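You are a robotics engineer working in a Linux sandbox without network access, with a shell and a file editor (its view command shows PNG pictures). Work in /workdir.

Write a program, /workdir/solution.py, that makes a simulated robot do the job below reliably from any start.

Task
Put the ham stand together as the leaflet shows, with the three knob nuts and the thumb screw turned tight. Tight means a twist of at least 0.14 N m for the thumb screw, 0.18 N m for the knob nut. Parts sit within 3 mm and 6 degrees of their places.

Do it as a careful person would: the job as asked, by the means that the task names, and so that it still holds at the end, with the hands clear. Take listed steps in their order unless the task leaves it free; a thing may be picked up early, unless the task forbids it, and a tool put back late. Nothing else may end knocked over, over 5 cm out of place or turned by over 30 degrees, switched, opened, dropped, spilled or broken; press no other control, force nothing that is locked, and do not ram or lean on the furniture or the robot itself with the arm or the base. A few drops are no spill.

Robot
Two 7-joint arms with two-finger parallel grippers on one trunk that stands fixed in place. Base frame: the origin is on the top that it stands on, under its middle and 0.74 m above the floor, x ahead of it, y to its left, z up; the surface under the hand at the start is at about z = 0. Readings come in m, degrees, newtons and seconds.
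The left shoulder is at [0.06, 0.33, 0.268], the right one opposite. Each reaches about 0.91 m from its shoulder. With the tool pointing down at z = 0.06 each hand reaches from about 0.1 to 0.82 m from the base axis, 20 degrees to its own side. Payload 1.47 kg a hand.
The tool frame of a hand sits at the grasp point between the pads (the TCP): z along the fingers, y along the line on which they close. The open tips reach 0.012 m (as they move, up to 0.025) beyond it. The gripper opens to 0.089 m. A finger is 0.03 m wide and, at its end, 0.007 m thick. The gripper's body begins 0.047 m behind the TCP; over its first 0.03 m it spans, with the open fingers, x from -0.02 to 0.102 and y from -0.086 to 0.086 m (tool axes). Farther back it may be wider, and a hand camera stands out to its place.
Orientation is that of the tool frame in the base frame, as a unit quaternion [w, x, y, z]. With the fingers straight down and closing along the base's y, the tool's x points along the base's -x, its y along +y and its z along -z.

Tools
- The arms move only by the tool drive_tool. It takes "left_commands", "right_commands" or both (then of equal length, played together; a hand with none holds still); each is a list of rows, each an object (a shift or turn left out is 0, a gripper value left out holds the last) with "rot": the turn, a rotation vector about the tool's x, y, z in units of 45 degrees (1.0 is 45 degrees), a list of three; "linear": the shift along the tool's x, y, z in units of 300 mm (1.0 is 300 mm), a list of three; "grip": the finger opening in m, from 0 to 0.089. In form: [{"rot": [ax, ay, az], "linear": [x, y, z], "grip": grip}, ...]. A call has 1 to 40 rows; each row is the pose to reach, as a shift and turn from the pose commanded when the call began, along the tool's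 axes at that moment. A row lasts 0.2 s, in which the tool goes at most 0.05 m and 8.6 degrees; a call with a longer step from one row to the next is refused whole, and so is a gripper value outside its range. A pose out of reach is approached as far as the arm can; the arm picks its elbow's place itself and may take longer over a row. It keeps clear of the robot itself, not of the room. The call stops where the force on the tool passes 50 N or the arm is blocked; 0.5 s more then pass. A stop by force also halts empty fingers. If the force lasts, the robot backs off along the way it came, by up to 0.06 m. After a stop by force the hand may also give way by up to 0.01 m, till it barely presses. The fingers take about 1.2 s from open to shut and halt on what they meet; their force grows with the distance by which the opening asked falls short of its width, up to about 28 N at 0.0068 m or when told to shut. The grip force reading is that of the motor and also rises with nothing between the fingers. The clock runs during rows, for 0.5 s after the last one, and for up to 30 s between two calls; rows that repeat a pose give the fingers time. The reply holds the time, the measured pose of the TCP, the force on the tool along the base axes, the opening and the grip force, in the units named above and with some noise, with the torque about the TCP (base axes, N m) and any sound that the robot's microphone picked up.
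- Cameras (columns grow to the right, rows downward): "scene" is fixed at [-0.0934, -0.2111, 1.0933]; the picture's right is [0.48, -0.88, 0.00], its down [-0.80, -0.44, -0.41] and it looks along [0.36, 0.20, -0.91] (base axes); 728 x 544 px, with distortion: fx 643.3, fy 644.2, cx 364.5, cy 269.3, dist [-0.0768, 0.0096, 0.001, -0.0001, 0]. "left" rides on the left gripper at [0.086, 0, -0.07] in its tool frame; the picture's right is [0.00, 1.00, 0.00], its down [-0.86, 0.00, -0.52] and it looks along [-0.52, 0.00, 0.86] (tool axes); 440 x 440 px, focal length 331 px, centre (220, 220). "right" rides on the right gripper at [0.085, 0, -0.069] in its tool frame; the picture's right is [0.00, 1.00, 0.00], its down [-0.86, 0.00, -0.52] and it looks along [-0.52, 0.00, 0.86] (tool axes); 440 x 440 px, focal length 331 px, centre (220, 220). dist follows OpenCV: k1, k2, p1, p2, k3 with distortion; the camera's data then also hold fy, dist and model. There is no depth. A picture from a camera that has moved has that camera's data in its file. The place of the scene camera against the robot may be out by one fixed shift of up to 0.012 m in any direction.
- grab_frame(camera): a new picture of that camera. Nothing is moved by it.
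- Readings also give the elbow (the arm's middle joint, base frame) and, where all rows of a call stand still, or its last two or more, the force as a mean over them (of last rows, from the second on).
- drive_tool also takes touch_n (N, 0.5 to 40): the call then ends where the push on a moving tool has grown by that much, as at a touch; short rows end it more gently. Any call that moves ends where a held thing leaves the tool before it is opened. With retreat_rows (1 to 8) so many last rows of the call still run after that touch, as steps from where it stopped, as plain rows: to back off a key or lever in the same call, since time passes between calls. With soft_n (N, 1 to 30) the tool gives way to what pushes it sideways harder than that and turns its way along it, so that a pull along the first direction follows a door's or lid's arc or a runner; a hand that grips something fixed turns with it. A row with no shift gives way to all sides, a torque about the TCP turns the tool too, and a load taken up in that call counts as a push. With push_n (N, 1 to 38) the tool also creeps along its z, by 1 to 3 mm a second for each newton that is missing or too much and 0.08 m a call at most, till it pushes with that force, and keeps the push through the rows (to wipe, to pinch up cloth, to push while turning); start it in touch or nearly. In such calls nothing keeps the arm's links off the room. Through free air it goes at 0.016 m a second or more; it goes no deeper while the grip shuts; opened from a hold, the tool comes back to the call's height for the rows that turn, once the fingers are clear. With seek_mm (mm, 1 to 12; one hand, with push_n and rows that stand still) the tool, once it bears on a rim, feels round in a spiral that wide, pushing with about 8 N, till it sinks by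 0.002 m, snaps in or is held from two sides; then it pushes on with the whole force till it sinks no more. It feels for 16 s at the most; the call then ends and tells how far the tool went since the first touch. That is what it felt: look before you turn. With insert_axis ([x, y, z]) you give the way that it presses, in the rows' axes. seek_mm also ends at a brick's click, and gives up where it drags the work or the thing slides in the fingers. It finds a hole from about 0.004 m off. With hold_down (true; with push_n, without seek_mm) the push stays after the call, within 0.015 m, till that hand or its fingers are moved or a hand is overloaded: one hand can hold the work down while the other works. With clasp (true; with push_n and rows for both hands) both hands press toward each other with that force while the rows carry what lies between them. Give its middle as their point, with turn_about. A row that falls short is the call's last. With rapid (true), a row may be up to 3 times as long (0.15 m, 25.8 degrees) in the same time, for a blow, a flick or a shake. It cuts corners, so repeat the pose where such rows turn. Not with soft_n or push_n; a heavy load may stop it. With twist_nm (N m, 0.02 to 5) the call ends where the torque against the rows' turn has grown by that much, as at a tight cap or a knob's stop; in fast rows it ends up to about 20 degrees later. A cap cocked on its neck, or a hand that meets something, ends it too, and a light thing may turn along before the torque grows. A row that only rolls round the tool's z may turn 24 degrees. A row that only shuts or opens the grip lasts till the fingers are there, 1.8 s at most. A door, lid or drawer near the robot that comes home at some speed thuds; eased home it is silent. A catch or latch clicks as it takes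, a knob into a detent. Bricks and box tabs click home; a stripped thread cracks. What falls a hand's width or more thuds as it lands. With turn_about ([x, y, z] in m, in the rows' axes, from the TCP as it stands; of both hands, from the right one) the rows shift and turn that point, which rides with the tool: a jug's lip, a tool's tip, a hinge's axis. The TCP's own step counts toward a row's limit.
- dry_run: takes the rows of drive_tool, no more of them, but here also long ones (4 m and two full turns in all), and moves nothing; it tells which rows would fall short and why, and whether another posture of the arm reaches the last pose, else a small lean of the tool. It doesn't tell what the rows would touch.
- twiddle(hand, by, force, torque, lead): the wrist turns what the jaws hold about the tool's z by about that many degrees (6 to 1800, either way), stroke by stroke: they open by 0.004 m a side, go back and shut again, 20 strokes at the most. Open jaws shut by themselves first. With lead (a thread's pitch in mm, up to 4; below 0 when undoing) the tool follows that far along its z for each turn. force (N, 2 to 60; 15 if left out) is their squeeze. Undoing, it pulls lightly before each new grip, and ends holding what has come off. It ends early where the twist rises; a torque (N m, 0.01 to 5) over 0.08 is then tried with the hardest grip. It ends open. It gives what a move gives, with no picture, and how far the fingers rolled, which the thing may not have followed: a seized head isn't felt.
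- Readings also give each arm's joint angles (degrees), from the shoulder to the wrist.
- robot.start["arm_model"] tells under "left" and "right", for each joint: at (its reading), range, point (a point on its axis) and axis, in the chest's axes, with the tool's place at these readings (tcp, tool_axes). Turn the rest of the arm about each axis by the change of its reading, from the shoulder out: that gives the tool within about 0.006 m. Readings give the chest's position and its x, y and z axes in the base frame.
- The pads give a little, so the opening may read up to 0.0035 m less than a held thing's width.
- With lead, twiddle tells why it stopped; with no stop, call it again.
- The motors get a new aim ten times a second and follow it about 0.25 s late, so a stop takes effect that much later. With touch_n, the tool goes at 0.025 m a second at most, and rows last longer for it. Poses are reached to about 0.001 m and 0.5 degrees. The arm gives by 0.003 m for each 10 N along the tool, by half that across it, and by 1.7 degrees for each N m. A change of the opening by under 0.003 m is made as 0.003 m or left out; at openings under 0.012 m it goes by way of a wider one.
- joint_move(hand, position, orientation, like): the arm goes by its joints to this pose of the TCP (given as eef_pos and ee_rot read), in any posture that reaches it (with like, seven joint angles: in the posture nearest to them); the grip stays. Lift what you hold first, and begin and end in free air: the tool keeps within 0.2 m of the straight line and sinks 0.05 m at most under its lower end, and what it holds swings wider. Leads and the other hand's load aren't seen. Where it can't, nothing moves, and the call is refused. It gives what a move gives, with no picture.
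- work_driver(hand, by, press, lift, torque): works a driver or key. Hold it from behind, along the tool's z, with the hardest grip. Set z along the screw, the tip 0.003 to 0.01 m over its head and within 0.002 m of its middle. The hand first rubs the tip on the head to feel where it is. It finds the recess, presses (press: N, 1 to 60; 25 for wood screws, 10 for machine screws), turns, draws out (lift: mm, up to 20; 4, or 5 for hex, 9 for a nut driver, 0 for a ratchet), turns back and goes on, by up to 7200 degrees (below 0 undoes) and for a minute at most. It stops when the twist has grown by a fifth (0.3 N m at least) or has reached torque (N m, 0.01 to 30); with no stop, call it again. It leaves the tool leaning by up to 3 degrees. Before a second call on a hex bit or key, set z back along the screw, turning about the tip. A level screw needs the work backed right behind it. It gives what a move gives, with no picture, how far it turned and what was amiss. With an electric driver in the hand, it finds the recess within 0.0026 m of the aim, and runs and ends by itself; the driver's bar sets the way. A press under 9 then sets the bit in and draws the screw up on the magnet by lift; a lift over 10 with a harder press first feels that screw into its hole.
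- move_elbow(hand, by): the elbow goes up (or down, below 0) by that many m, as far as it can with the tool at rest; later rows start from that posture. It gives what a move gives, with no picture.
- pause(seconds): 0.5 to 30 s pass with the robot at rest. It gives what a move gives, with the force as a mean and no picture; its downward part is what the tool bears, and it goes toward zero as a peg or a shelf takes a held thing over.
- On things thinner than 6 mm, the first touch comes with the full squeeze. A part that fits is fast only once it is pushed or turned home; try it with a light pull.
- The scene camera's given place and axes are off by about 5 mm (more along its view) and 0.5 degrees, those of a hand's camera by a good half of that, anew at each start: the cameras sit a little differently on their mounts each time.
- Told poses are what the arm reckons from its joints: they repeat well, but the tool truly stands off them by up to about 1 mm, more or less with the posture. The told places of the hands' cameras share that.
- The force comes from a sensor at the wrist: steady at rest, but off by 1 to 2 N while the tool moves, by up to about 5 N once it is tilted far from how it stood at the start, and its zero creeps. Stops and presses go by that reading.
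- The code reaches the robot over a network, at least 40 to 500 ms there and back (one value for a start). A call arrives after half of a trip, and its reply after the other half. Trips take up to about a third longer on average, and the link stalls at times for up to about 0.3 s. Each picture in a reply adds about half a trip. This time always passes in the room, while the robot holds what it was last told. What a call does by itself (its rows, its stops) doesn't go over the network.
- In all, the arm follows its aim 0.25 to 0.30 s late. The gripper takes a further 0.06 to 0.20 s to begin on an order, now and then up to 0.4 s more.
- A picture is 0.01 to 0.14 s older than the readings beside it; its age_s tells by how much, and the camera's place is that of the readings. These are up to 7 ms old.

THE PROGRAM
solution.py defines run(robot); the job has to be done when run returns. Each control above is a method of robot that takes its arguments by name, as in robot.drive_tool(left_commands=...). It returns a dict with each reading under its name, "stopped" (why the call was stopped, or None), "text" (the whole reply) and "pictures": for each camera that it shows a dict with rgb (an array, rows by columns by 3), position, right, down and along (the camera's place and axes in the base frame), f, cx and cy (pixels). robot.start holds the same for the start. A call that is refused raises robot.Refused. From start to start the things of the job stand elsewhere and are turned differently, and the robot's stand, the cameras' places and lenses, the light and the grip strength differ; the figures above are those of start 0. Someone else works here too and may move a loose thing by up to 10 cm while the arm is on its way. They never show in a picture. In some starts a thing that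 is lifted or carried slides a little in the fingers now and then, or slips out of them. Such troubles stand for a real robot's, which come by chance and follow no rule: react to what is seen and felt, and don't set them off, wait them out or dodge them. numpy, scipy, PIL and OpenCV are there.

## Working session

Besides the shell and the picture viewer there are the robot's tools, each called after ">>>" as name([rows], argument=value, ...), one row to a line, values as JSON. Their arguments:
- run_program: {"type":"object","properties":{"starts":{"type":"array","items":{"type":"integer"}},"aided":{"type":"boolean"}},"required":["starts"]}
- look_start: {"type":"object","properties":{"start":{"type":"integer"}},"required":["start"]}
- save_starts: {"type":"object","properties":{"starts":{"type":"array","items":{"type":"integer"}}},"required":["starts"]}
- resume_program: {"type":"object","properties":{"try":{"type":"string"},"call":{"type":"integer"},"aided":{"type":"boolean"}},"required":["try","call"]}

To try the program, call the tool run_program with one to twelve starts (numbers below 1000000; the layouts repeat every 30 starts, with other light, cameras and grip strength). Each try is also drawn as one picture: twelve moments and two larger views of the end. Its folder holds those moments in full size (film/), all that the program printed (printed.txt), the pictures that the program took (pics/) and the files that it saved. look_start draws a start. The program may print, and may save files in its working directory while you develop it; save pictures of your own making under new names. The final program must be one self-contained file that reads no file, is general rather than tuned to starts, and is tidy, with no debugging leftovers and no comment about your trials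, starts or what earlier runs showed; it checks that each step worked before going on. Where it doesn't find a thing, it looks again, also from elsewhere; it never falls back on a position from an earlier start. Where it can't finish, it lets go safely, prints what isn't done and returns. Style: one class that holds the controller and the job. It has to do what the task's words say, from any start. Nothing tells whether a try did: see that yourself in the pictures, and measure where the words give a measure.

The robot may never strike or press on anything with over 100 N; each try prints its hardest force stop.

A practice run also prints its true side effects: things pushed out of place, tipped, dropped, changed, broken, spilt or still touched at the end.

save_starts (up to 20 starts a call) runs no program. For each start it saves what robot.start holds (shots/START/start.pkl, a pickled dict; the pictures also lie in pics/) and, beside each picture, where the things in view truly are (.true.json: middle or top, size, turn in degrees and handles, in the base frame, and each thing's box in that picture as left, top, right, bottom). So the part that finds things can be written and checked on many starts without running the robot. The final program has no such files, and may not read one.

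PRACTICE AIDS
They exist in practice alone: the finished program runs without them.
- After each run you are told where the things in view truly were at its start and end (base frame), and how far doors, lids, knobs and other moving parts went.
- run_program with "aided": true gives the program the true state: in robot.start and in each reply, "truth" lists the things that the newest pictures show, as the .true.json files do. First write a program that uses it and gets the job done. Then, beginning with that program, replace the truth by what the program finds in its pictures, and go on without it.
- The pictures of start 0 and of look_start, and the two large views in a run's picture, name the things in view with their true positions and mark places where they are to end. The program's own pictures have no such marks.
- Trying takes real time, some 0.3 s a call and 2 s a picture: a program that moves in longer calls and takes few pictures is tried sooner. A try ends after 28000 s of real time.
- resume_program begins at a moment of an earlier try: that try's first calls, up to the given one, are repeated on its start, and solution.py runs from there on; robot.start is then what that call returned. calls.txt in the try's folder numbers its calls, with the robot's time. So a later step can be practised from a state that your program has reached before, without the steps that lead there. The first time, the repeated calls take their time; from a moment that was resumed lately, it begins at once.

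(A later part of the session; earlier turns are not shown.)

View /workdir/tmp/a.png

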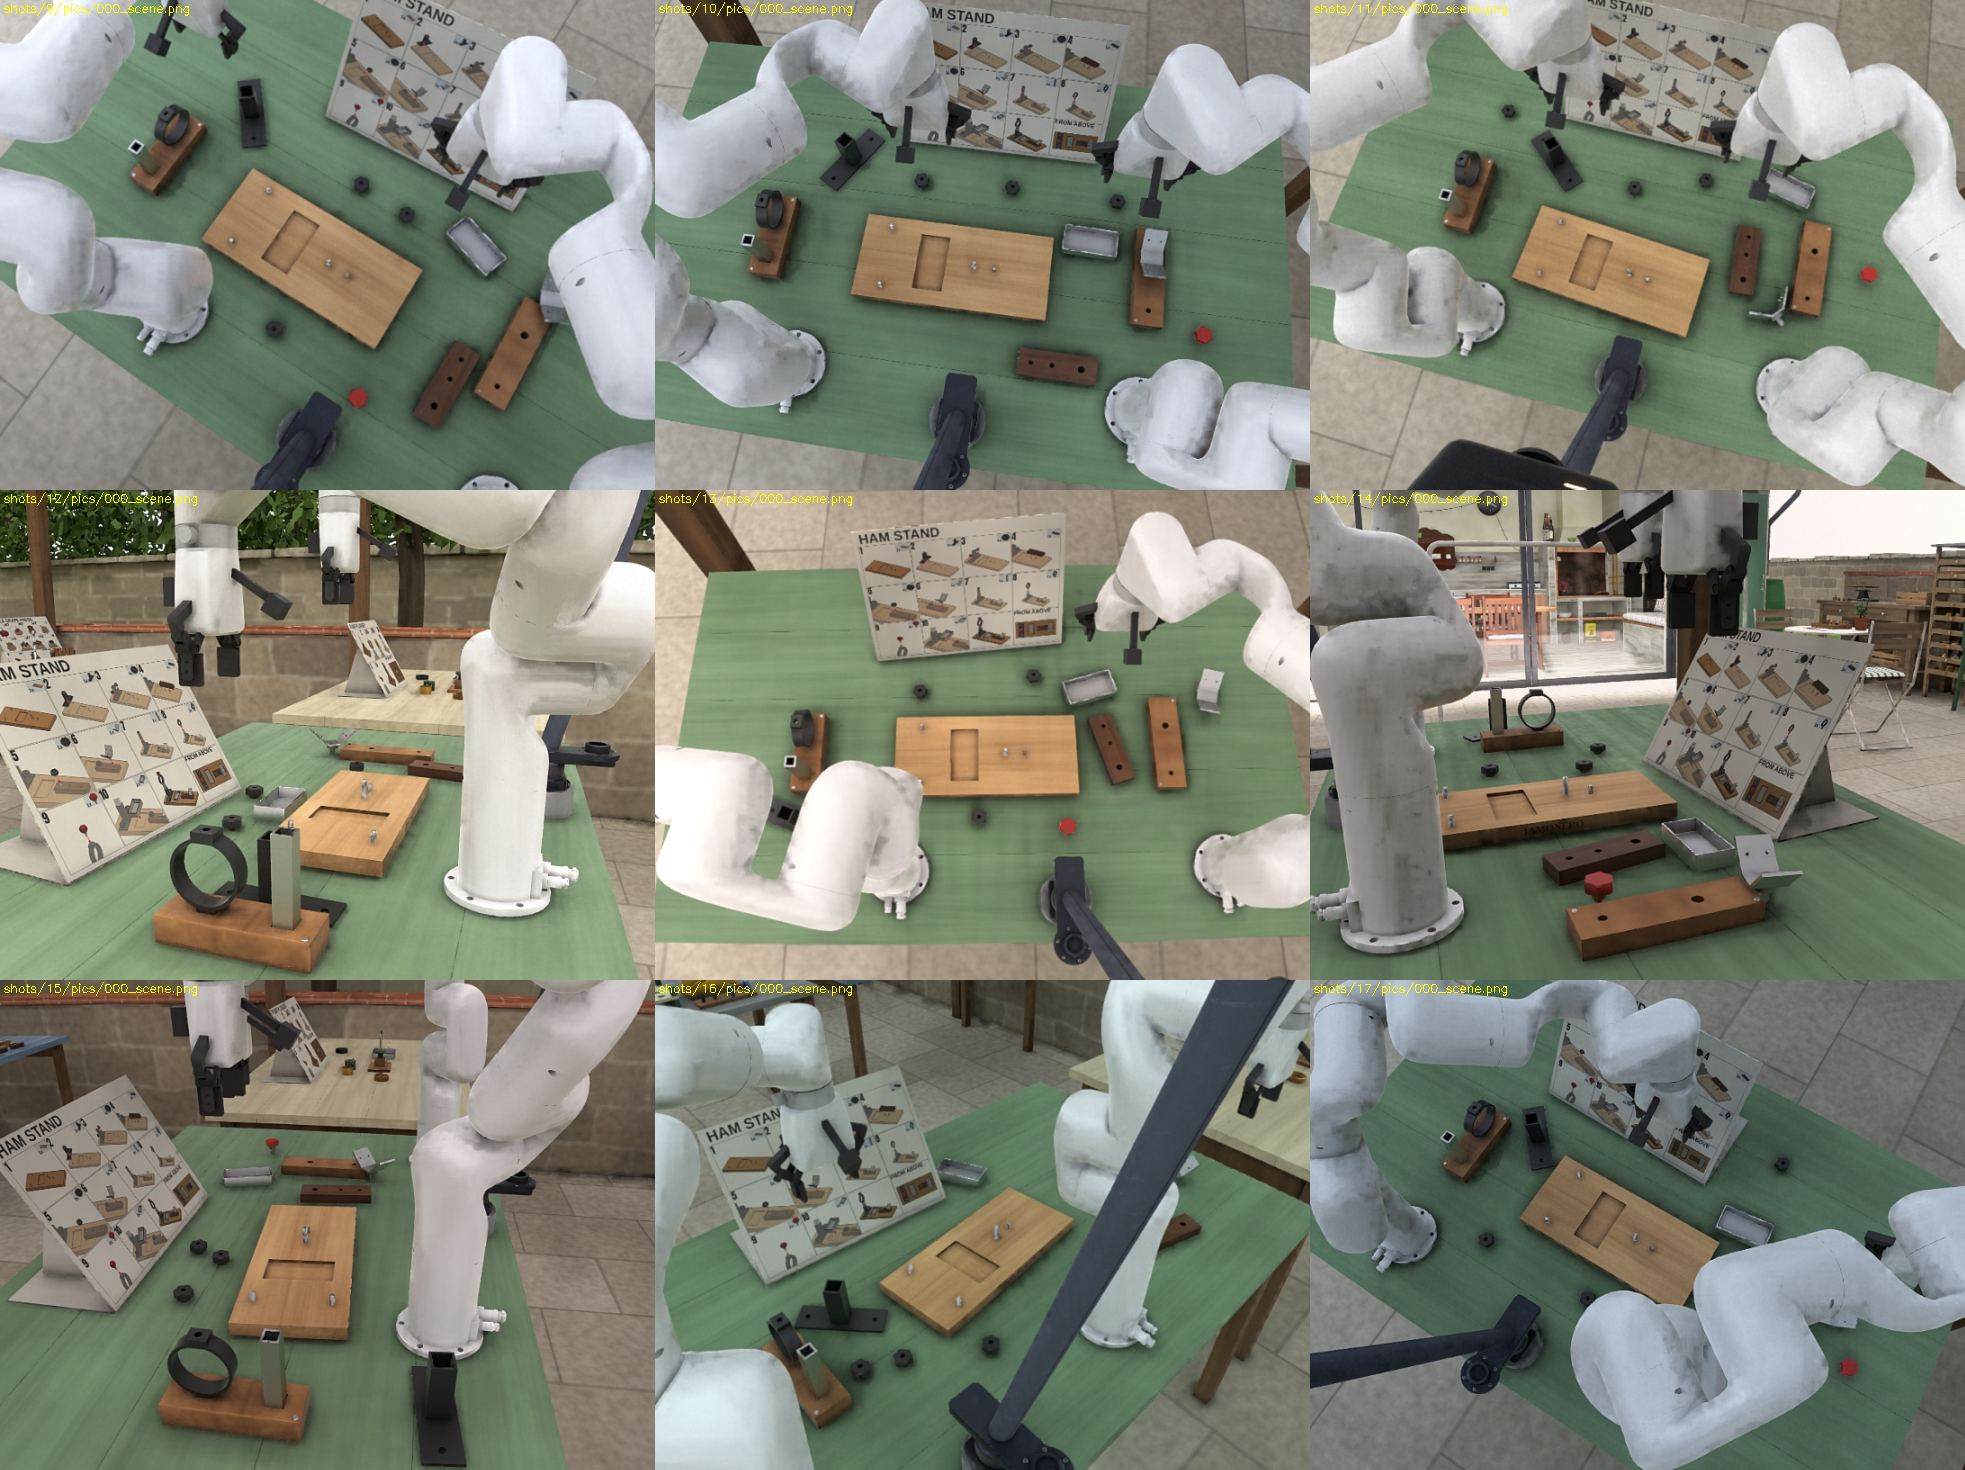

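View /workdir/tmp/b.png

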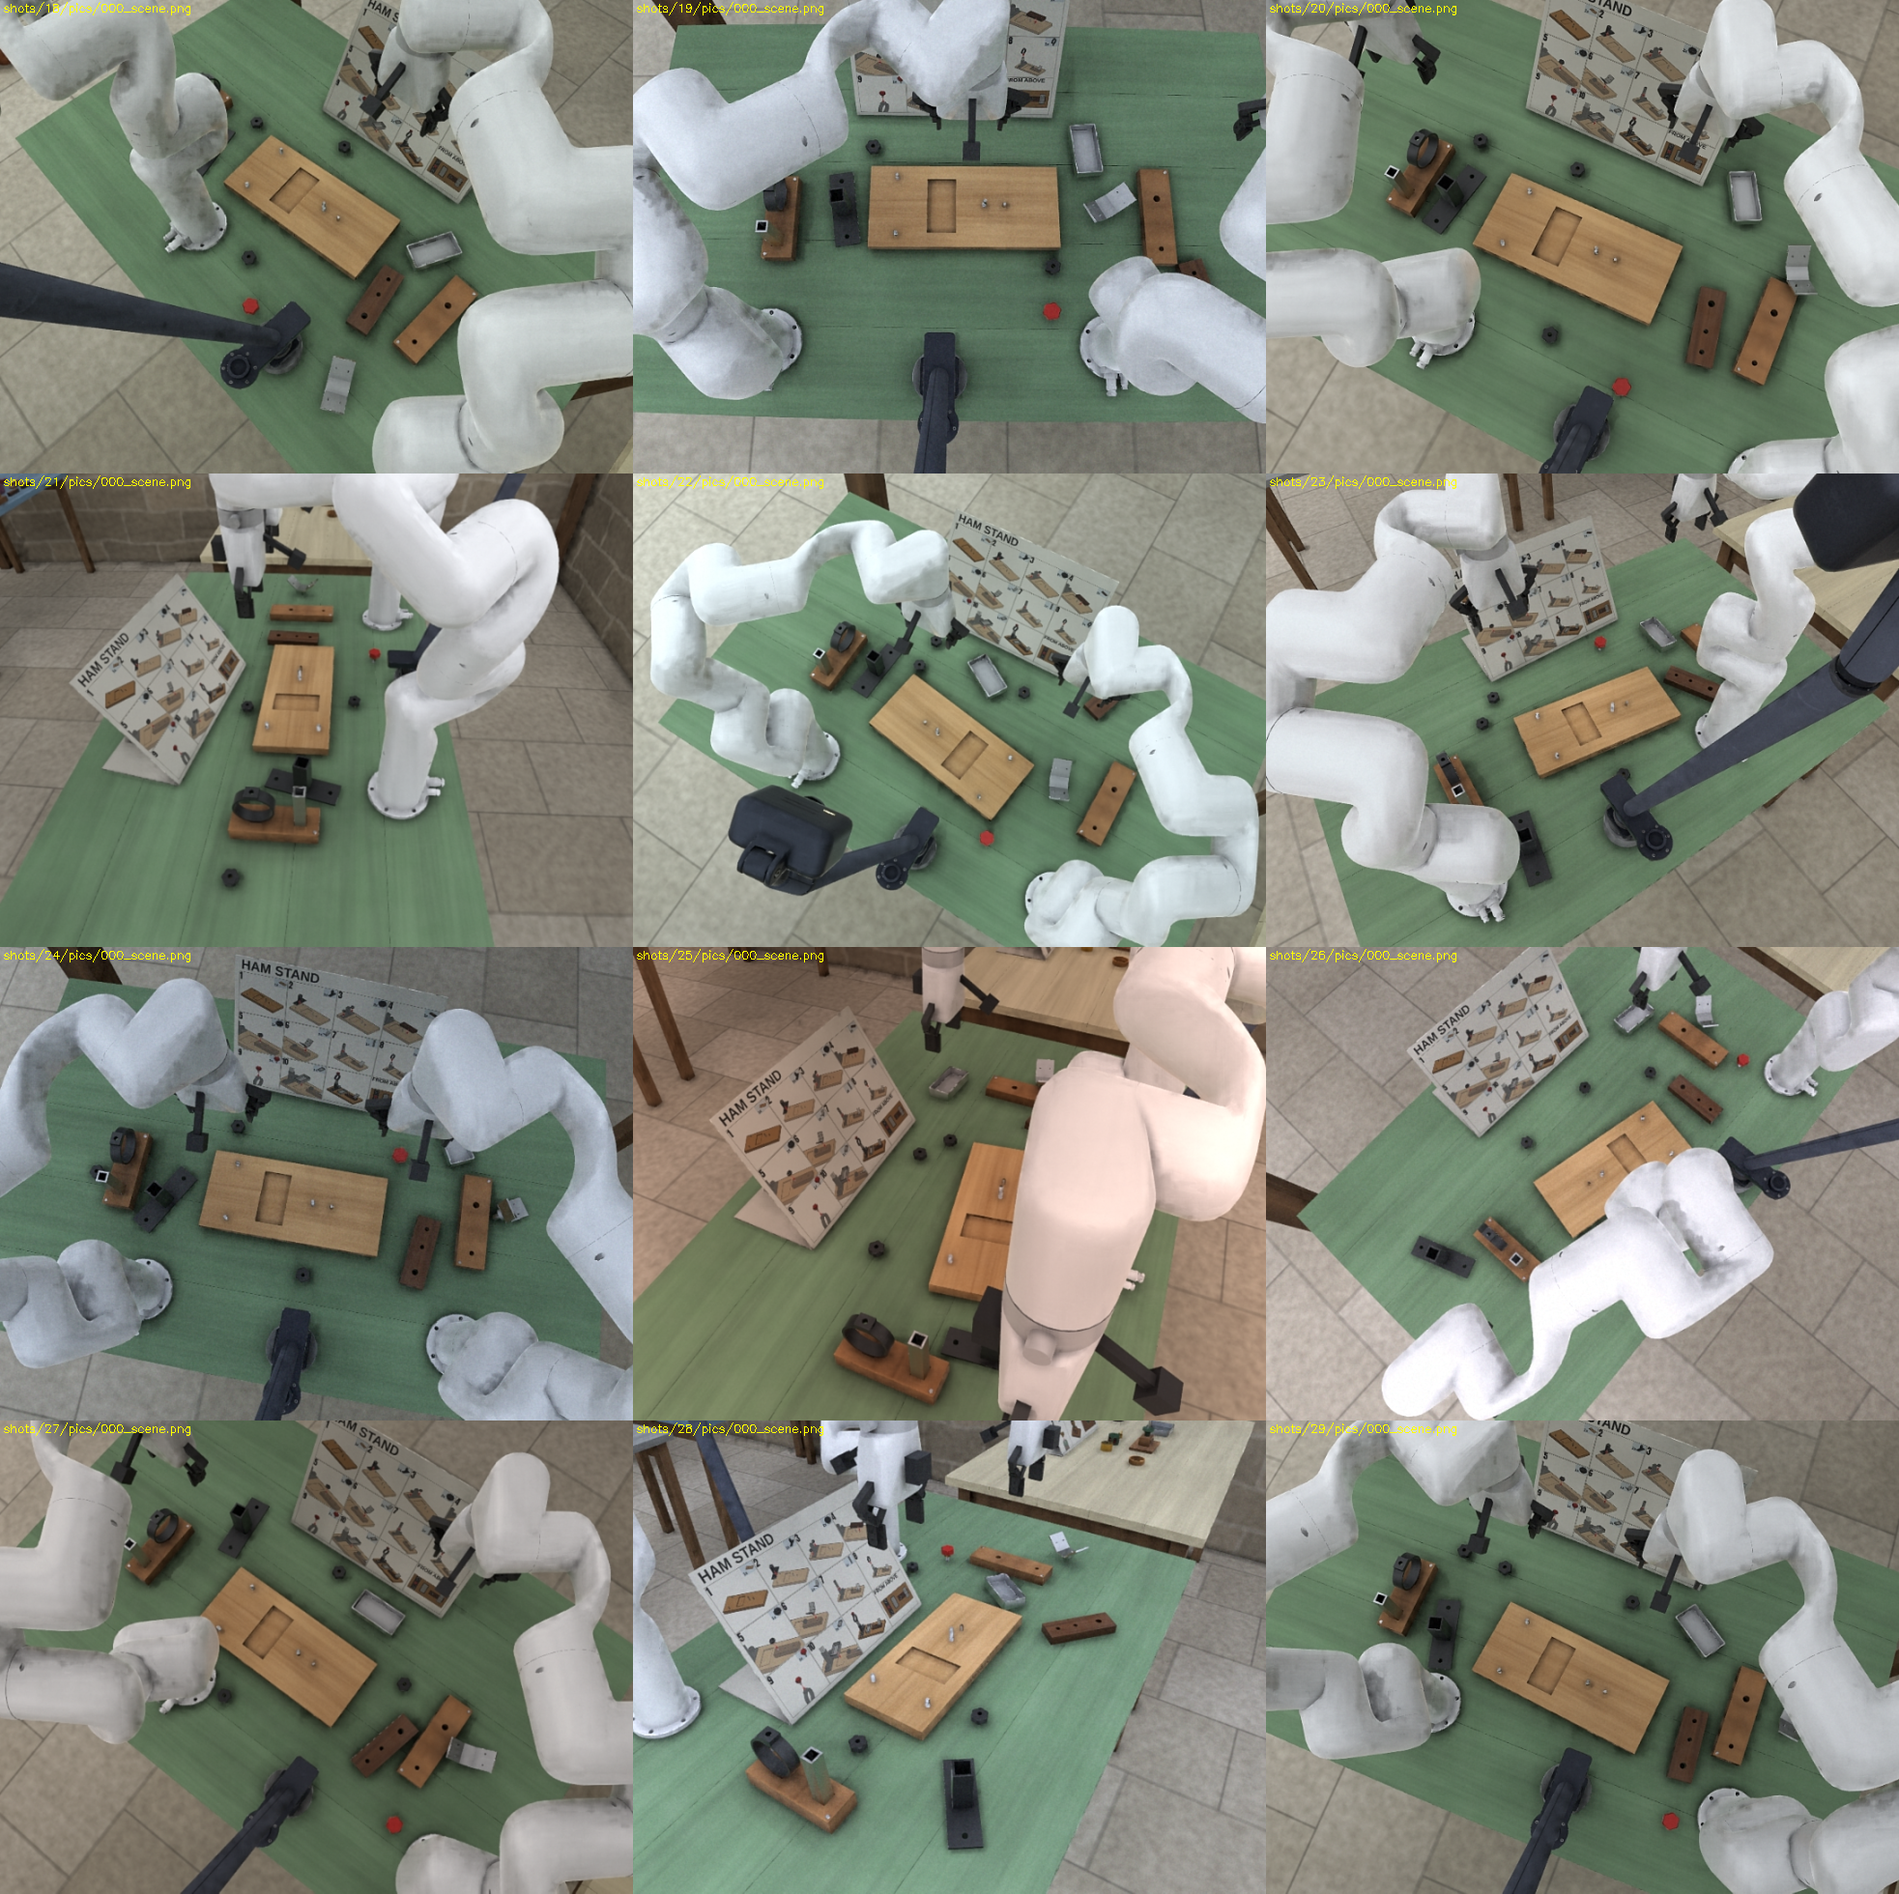

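```bash
cd /workdir; cat > dev/base.py <<'E'
import numpy as np, cv2, pickle, math
from scipy.spatial.transform import Rotation as Rot

def qR(q): return Rot.from_quat([q[1],q[2],q[3],q[0]]).as_matrix()
def Rq(R):
    q=Rot.from_matrix(R).as_quat(); return [float(q[3]),float(q[0]),float(q[1]),float(q[2])]
def Rz(a): return Rot.from_euler('z',a,degrees=True).as_matrix()
def Ry(a): return Rot.from_euler('y',a,degrees=True).as_matrix()
def Rx(a): return Rot.from_euler('x',a,degrees=True).as_matrix()
DOWN=np.diag([-1.,1,-1])
class B:
    def __init__(s,robot):
        s.r=robot; s.last=robot.start
        s.cmd={h:s.pose(h) for h in('left','right')}
        s.n=0
    def pose(s,h): return np.array(s.last[h+'_eef_pos']),qR(s.last[h+'_ee_rot'])
    def rows(s,h,p,R,step=0.04,ang=7,grip=None,hold=1):
        p0,R0=s.cmd[h]
        d=R0.T@(np.array(p)-p0); rv=Rot.from_matrix(R0.T@R).as_rotvec(degrees=True)
        n=int(max(1,math.ceil(np.linalg.norm(d)/step),math.ceil(np.linalg.norm(rv)/ang)))
        rows=[{'rot':(rv*k/n/45).tolist(),'linear':(d*k/n/0.3).tolist()} for k in range(1,n+1)]
        rows+=[dict(rows[-1]) for _ in range(hold)]
        if grip is not None:
            for r in rows: r['grip']=grip
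        return rows
    def move(s,h,p,R=None,step=0.04,ang=7,grip=None,hold=1,**kw):
        if R is None: R=s.cmd[h][1]
        rows=s.rows(h,p,R,step,ang,grip,hold)
        s.last=s.r.drive_tool(**{h+'_commands':rows},**kw)
        s.cmd[h]=(np.array(p,float),R) if not s.last['stopped'] else s.pose(h)
        e=s.pose(h)[0]-p
        print('move',h,np.round(p,4),'err',np.round(e*1000,1),s.last['stopped'],s.last[h+'_joint angles'],'t',s.last['time_s'],list(s.last.get('pictures',{})))
        return s.last
    def snap(s,c,name=None):
        o=s.r.grab_frame(camera=c)
        return o
E
cat > dev/e1.py <<'E'
def look(b,h,target,yaw,dist,pitch):
    # camera looking at target; pitch: 0 straight down, positive leaning toward the yaw direction
    R=Rz(yaw)@Ry(-(pitch-31.2))@DOWN
    al=R@np.array([-0.518,0,0.855])
    cam=np.array(target)-al*dist
    p=cam-R@np.array([0.086,0,-0.07])
    b.move(h,p,R)
    return b.snap(h)
def run(robot):
    b=B(robot)
    b.move('right',[0.35,-0.4,0.3])
    print(b.last['text'])
    for y in (0.10,0.0,-0.08,-0.16):
        for z,x in ((0.19,0.655),(0.11,0.595),(0.05,0.56)):
            o=look(b,'left',[x,y-0.0,z+0.0],0,0.2,45)
    print(o.keys(),o['text'])
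    print(robot.dry_run(left_commands=[{'linear':[0,0,0.1]},{'linear':[-3,0,0.1]}]))
    print([a for a in dir(robot)])
E
cat dev/base.py dev/e1.py > solution.py
```

```text
(no output)
```

>>> run_program(starts=[0], aided=true)

```text
start 0: the program ran to its end; ended at 31 s after 26 calls; force stops 0; side effects: none; picture: runs/003_start0/film.png
truly, at the start (base frame, m): ham stand board middle [0.295, 0.05, 0.029], turned -90.0 degrees; column middle [0.211, 0.318, 0.043], turned -100.0 degrees; square arm middle [0.255, 0.425, 0.067], turned -90.0 degrees; hoop middle [0.34, 0.425, 0.063], turned -90.0 degrees; cradle block middle [0.197, -0.224, 0.01], turned 17.0 degrees; swivel cradle middle [0.403, -0.447, 0.031], turned -106.0 degrees; drip dish middle [0.452, -0.202, 0.012], turned 7.0 degrees; knob nut middle [0.061, 0.087, 0.01], turned 35.0 degrees; knob nut middle [0.127, 0.075, 0.01], turned -21.0 degrees; knob nut middle [0.477, 0.035, 0.01], turned -87.0 degrees; thumb screw middle [0.446, -0.309, 0.019], turned -32.0 degrees; leaflet middle [0.632, -0.03, 0.133], turned -89.0 degrees
truly, at the end (base frame, m): ham stand board middle [0.295, 0.05, 0.029], turned -90.0 degrees; column middle [0.211, 0.318, 0.043], turned -100.0 degrees; cradle block middle [0.197, -0.224, 0.01], turned 17.0 degrees; swivel cradle middle [0.403, -0.447, 0.031], turned -106.0 degrees; drip dish middle [0.452, -0.202, 0.012], turned 7.0 degrees; knob nut middle [0.061, 0.087, 0.01], turned 35.0 degrees; knob nut middle [0.127, 0.075, 0.01], turned -21.0 degrees; knob nut middle [0.477, 0.035, 0.01], turned -87.0 degrees; thumb screw middle [0.446, -0.309, 0.019], turned -32.0 degrees; leaflet middle [0.632, -0.03, 0.133], turned -89.0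 degrees
ictures']) taken
{'stopped': None, 'text': 'left hand would fall short: row 2 (row 2: the arm is stretched; short by 0.76 m and 0.0 degrees; no clear posture reaches the last pose from here)', 'left hand would fall short': 'row 2 (row 2: the arm is stretched; short by 0.76 m and 0.0 degrees; no clear posture reaches the last pose from here)', 'truth': [{'name': 'ham stand board', 'centre': [0.295, 0.05, 0.029], 'size': [0.38, 0.17, 0.058], 'yaw': -90.0, 'tilt': 0, 'foot_top_z': [0.0, 0.058]}, {'name': 'column', 'centre': [0.211, 0.318, 0.043], 'size': [0.05, 0.156, 0.085], 'yaw': -100.0, 'tilt': 0, 'foot_top_z': [0.0, 0.085]}, {'name': 'square arm', 'centre': [0.255, 0.425, 0.067], 'size': [0.022, 0.022, 0.125], 'yaw': -90.0, 'tilt': 0, 'foot_top_z': [0.004, 0.129]}, {'name': 'hoop', 'centre': [0.34, 0.425, 0.063], 'size': [0.022, 0.078, 0.114], 'yaw': -90.0, 'tilt': 0, 'foot_top_z': [0.006, 0.12]}, {'name': 'cradle block', 'centre': [0.197, -0.224, 0.01], 'size': [0.15, 0.05, 0.02], 'yaw': 17.0, 'tilt': 0, 'foot_top_z': [0.0, 0.02]}, {'name': 'swivel cradle', 'centre': [0.403, -0.447, 0.031], 'size': [0.044, 0.1, 0.061], 'yaw': -106.0, 'tilt': 0, 'foot_top_z': [0.0, 0.061]}, {'name': 'drip dish', 'centre': [0.452, -0.202, 0.012], 'size': [0.056, 0.11, 0.024], 'yaw': 7.0, 'tilt': 0, 'foot_top_z': [0.0, 0.024]}, {'name': 'knob nut', 'centre': [0.061, 0.087, 0.01], 'size': [0.031, 0.031, 0.019], 'yaw': 35.0, 'tilt': 0, 'foot_top_z': [0.0, 0.019]}, {'name': 'knob nut', 'centre': [0.127, 0.075, 0.01], 'size': [0.031, 0.031, 0.019], 'yaw': -21.0, 'tilt': 0, 'foot_top_z': [0.0, 0.019]}, {'name': 'knob nut', 'centre': [0.477, 0.035, 0.01], 'size': [0.031, 0.031, 0.019], 'yaw': -87.0, 'tilt': 0, 'foot_top_z': [0.0, 0.019]}, {'name': 'thumb screw', 'centre': [0.446, -0.309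, 0.019], 'size': [0.033, 0.033, 0.038], 'yaw': -32.0, 'tilt': 0, 'foot_top_z': [0.0, 0.038]}, {'name': 'leaflet', 'centre': [0.632, -0.03, 0.133], 'size': [0.42, 0.193, 0.265], 'yaw': -89.0, 'tilt': 0, 'foot_top_z': [0.0, 0.265]}], 'pictures': {}}
['Refused', '__class__', '__delattr__', '__dict__', '__dir__', '__doc__', '__eq__', '__firstlineno__', '__format__', '__ge__', '__getattr__', '__getattribute__', '__getstate__', '__gt__', '__hash__', '__init__', '__init_subclass__', '__le__', '__lt__', '__module__', '__ne__', '__new__', '__reduce__', '__reduce_ex__', '__repr__', '__setattr__', '__sizeof__', '__static_attributes__', '__str__', '__subclasshook__', '__weakref__', '_answer', '_n', 'start']
```

```bash
cd /workdir; ls runs/003_start0 runs/003_start0/*/; cut -c1-400 runs/003_start0/printed.txt | head -60; cat runs/003_start0/calls.txt | cut -c1-200
```

```text
runs/003_start0:
calls.txt
film
film.png
pics
printed.txt
solution.py

runs/003_start0/film/:
00_0s.png
01_5s.png
02_5s.png
03_12s.png
04_12s.png
05_19s.png
06_19s.png
07_26s.png
08_26s.png
09_31s.png
10_31s.png
11_31s.png

runs/003_start0/pics/:
000_left.json
000_left.png
000_right.json
000_right.png
000_scene.json
000_scene.png
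003_left.json
003_left.png
006_left.json
006_left.png
008_left.json
008_left.png
011_left.json
011_left.png
013_left.json
013_left.png
015_left.json
015_left.png
018_left.json
018_left.png
020_left.json
020_left.png
022_left.json
022_left.png
025_left.json
025_left.png
027_left.json
027_left.png
029_left.json
029_left.png
move right [ 0.35 -0.4   0.3 ] err [0.1 0.4 0.1] None [57.5, -59.9, -43.5, 133.6, -36.9, 96.1, -152.5] t 2.4 []
time_s: 2.4
left_eef_pos: [0.3678, 0.133, 0.3159]
left_ee_rot: [-0.001, 0.0, 1.0, 0.0]
left_contact_force: [0.0, -0.2, 0.2]
left_torque: [0.02, 0.01, 0.0]
left_width: 0.0889
left_gripper_force: 0.0
left_joint angles: [54.1, -23.4, -17.6, 124.2, -7.0, 78.3, -140.8]
left_elbow: [0.0319, 0.3961, 0.557]
right_eef_pos: [0.3501, -0.3996, 0.3001]
right_ee_rot: [0.001, 0.001, 1.0, 0.0]
right_contact_force: [0.2, 0.1, 0.1]
right_torque: [-0.02, 0.03, -0.01]
right_width: 0.0889
right_gripper_force: 0.0
right_joint angles: [57.5, -59.9, -43.5, 133.6, -36.9, 96.1, -152.5]
right_elbow: [-0.0361, -0.547, 0.4479]
right joints allow a turn about the tool's z of: [360.0, -70.0]
chest position: [-0.0, -0.0, 0.2681]
chest axes: [[1.0, -0.0001, 0.0], [0.0001, 1.0, 0.0], [0.0, 0.0, 1.0]]
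move left [0.6138 0.1    0.2839] err [ 0.2 -0.3  0. ] None [45.7, 15.1, -24.4, 94.2, 1.1, 59.1, -157.7] t 4.9 []
move left [0.5538 0.1    0.2039] err [-0.5  0.1 -0.6] None [48.8, 7.7, -22.7, 116.4, -4.5, 44.0, -150.5] t 7.2 []
move left [0.5188 0.1    0.1439] err [ 0.1  0.3 -0.2] None [49.5, 7.4, -21.4, 127.5, -6.9, 33.5, -146.1] t 9.3 []
move left [0.6138 0.     0.2839] err [-0.5 -0.5  0. ] None [49.5, 25.7, -21.5, 79.2, 2.4, 64.7, -150.0] t 11.9 []
move left [0.5538 0.     0.2039] err [-0.2 -0.6  0.1] None [54.5, 17.9, -20.4, 103.1, -2.4, 48.7, -143.0] t 14.1 []
move left [0.5188 0.     0.1439] err [0.2 0.2 0.2] None [58.7, 17.5, -21.9, 114.3, -3.3, 38.4, -139.3] t 16.1 []
move left [ 0.6138 -0.08    0.2839] err [-0.   0.1  0.1] None [49.2, 38.1, -17.4, 59.1, 2.6, 72.9, -144.1] t 18.7 []
move left [ 0.5538 -0.08    0.2039] err [-0.2  0.2  0.3] None [58.1, 28.0, -19.6, 88.4, 0.0, 54.4, -138.5] t 21.0 []
move left [ 0.5188 -0.08    0.1439] err [ 0.1  0.4 -0.2] None [60.5, 26.8, -18.5, 100.3, -2.0, 44.1, -134.1] t 22.9 []
move left [ 0.6138 -0.16    0.2839] err [-10.5   8.8 -14.4] None [47.9, 59.5, -14.9, 23.1, 3.8, 87.6, -138.4] t 25.8 []
move left [ 0.5538 -0.16    0.2039] err [-10.5   9.4 -14.1] None [59.1, 38.0, -16.4, 74.3, 0.0, 59.1, -133.2] t 28.2 []
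move left [ 0.5188 -0.16    0.1439] err [-10.3   9.  -13.8] None [62.0, 36.3, -15.6, 87.0, -1.8, 48.6, -128.8] t 30.3 []
dict_keys(['stopped', 'text', 'taken', 'truth', 'pictures']) taken
{'stopped': None, 'text': 'left hand would fall short: row 2 (row 2: the arm is stretched; short by 0.76 m and 0.0 degrees; no clear posture reaches the last pose from here)', 'left hand would fall short': 'row 2 (row 2: the arm is stretched; short by 0.76 m and 0.0 degrees; no clear posture reaches the last pose from here)', 'truth': [{'name': 'ham stand board', 'centre': [0.295, 0.05, 0.029], 's
['Refused', '__class__', '__delattr__', '__dict__', '__dir__', '__doc__', '__eq__', '__firstlineno__', '__format__', '__ge__', '__getattr__', '__getattribute__', '__getstate__', '__gt__', '__hash__', '__init__', '__init_subclass__', '__le__', '__lt__', '__module__', '__ne__', '__new__', '__reduce__', '__reduce_ex__', '__repr__', '__setattr__', '__sizeof__', '__static_attributes__', '__str__', '__s
1 2.4 s drive_tool
2 4.9 s drive_tool
3 5.3 s grab_frame
4 7.2 s drive_tool
5 7.6 s grab_frame
6 9.3 s drive_tool
7 9.6 s grab_frame
8 11.9 s drive_tool
9 12.3 s grab_frame
10 14.1 s drive_tool
11 14.4 s grab_frame
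12 16.1 s drive_tool
13 16.4 s grab_frame
14 18.7 s drive_tool
15 19.2 s grab_frame
16 21.0 s drive_tool
17 21.3 s grab_frame
18 22.9 s drive_tool
19 23.3 s grab_frame
20 25.8 s drive_tool
21 26.1 s grab_frame
22 28.2 s drive_tool
23 28.6 s grab_frame
24 30.3 s drive_tool
25 30.8 s grab_frame
26 31.3 s dry_run
```

View /workdir/runs/003_start0/film.png

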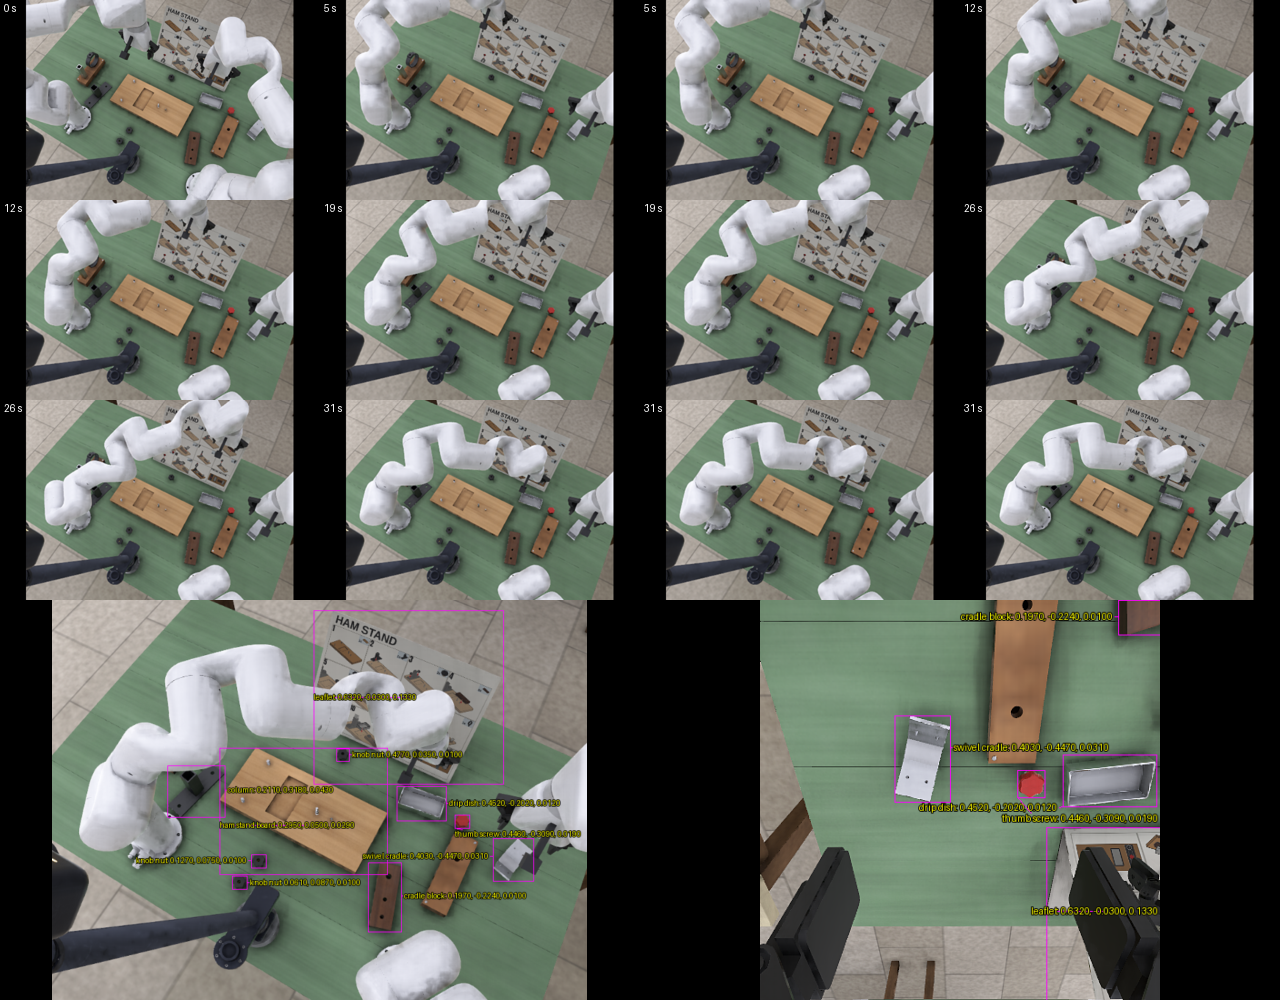

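```bash
cd /workdir; python3 - <<'E'
import cv2,numpy as np,json,glob
fs=sorted(glob.glob('runs/003_start0/pics/0*_left.png'))[1:]
ims=[cv2.resize(cv2.imread(f)[::-1,::-1],None,fx=1.5,fy=1.5,interpolation=cv2.INTER_CUBIC) for f in fs]
cv2.imwrite('tmp/a.png',np.vstack([np.hstack([ims[c*3+r] for c in range(2)]) for r in range(3)]))
cv2.imwrite('tmp/b.png',np.vstack([np.hstack([ims[c*3+r] for c in range(2,4)]) for r in range(3)]))
E
```

```text
(no output)
```

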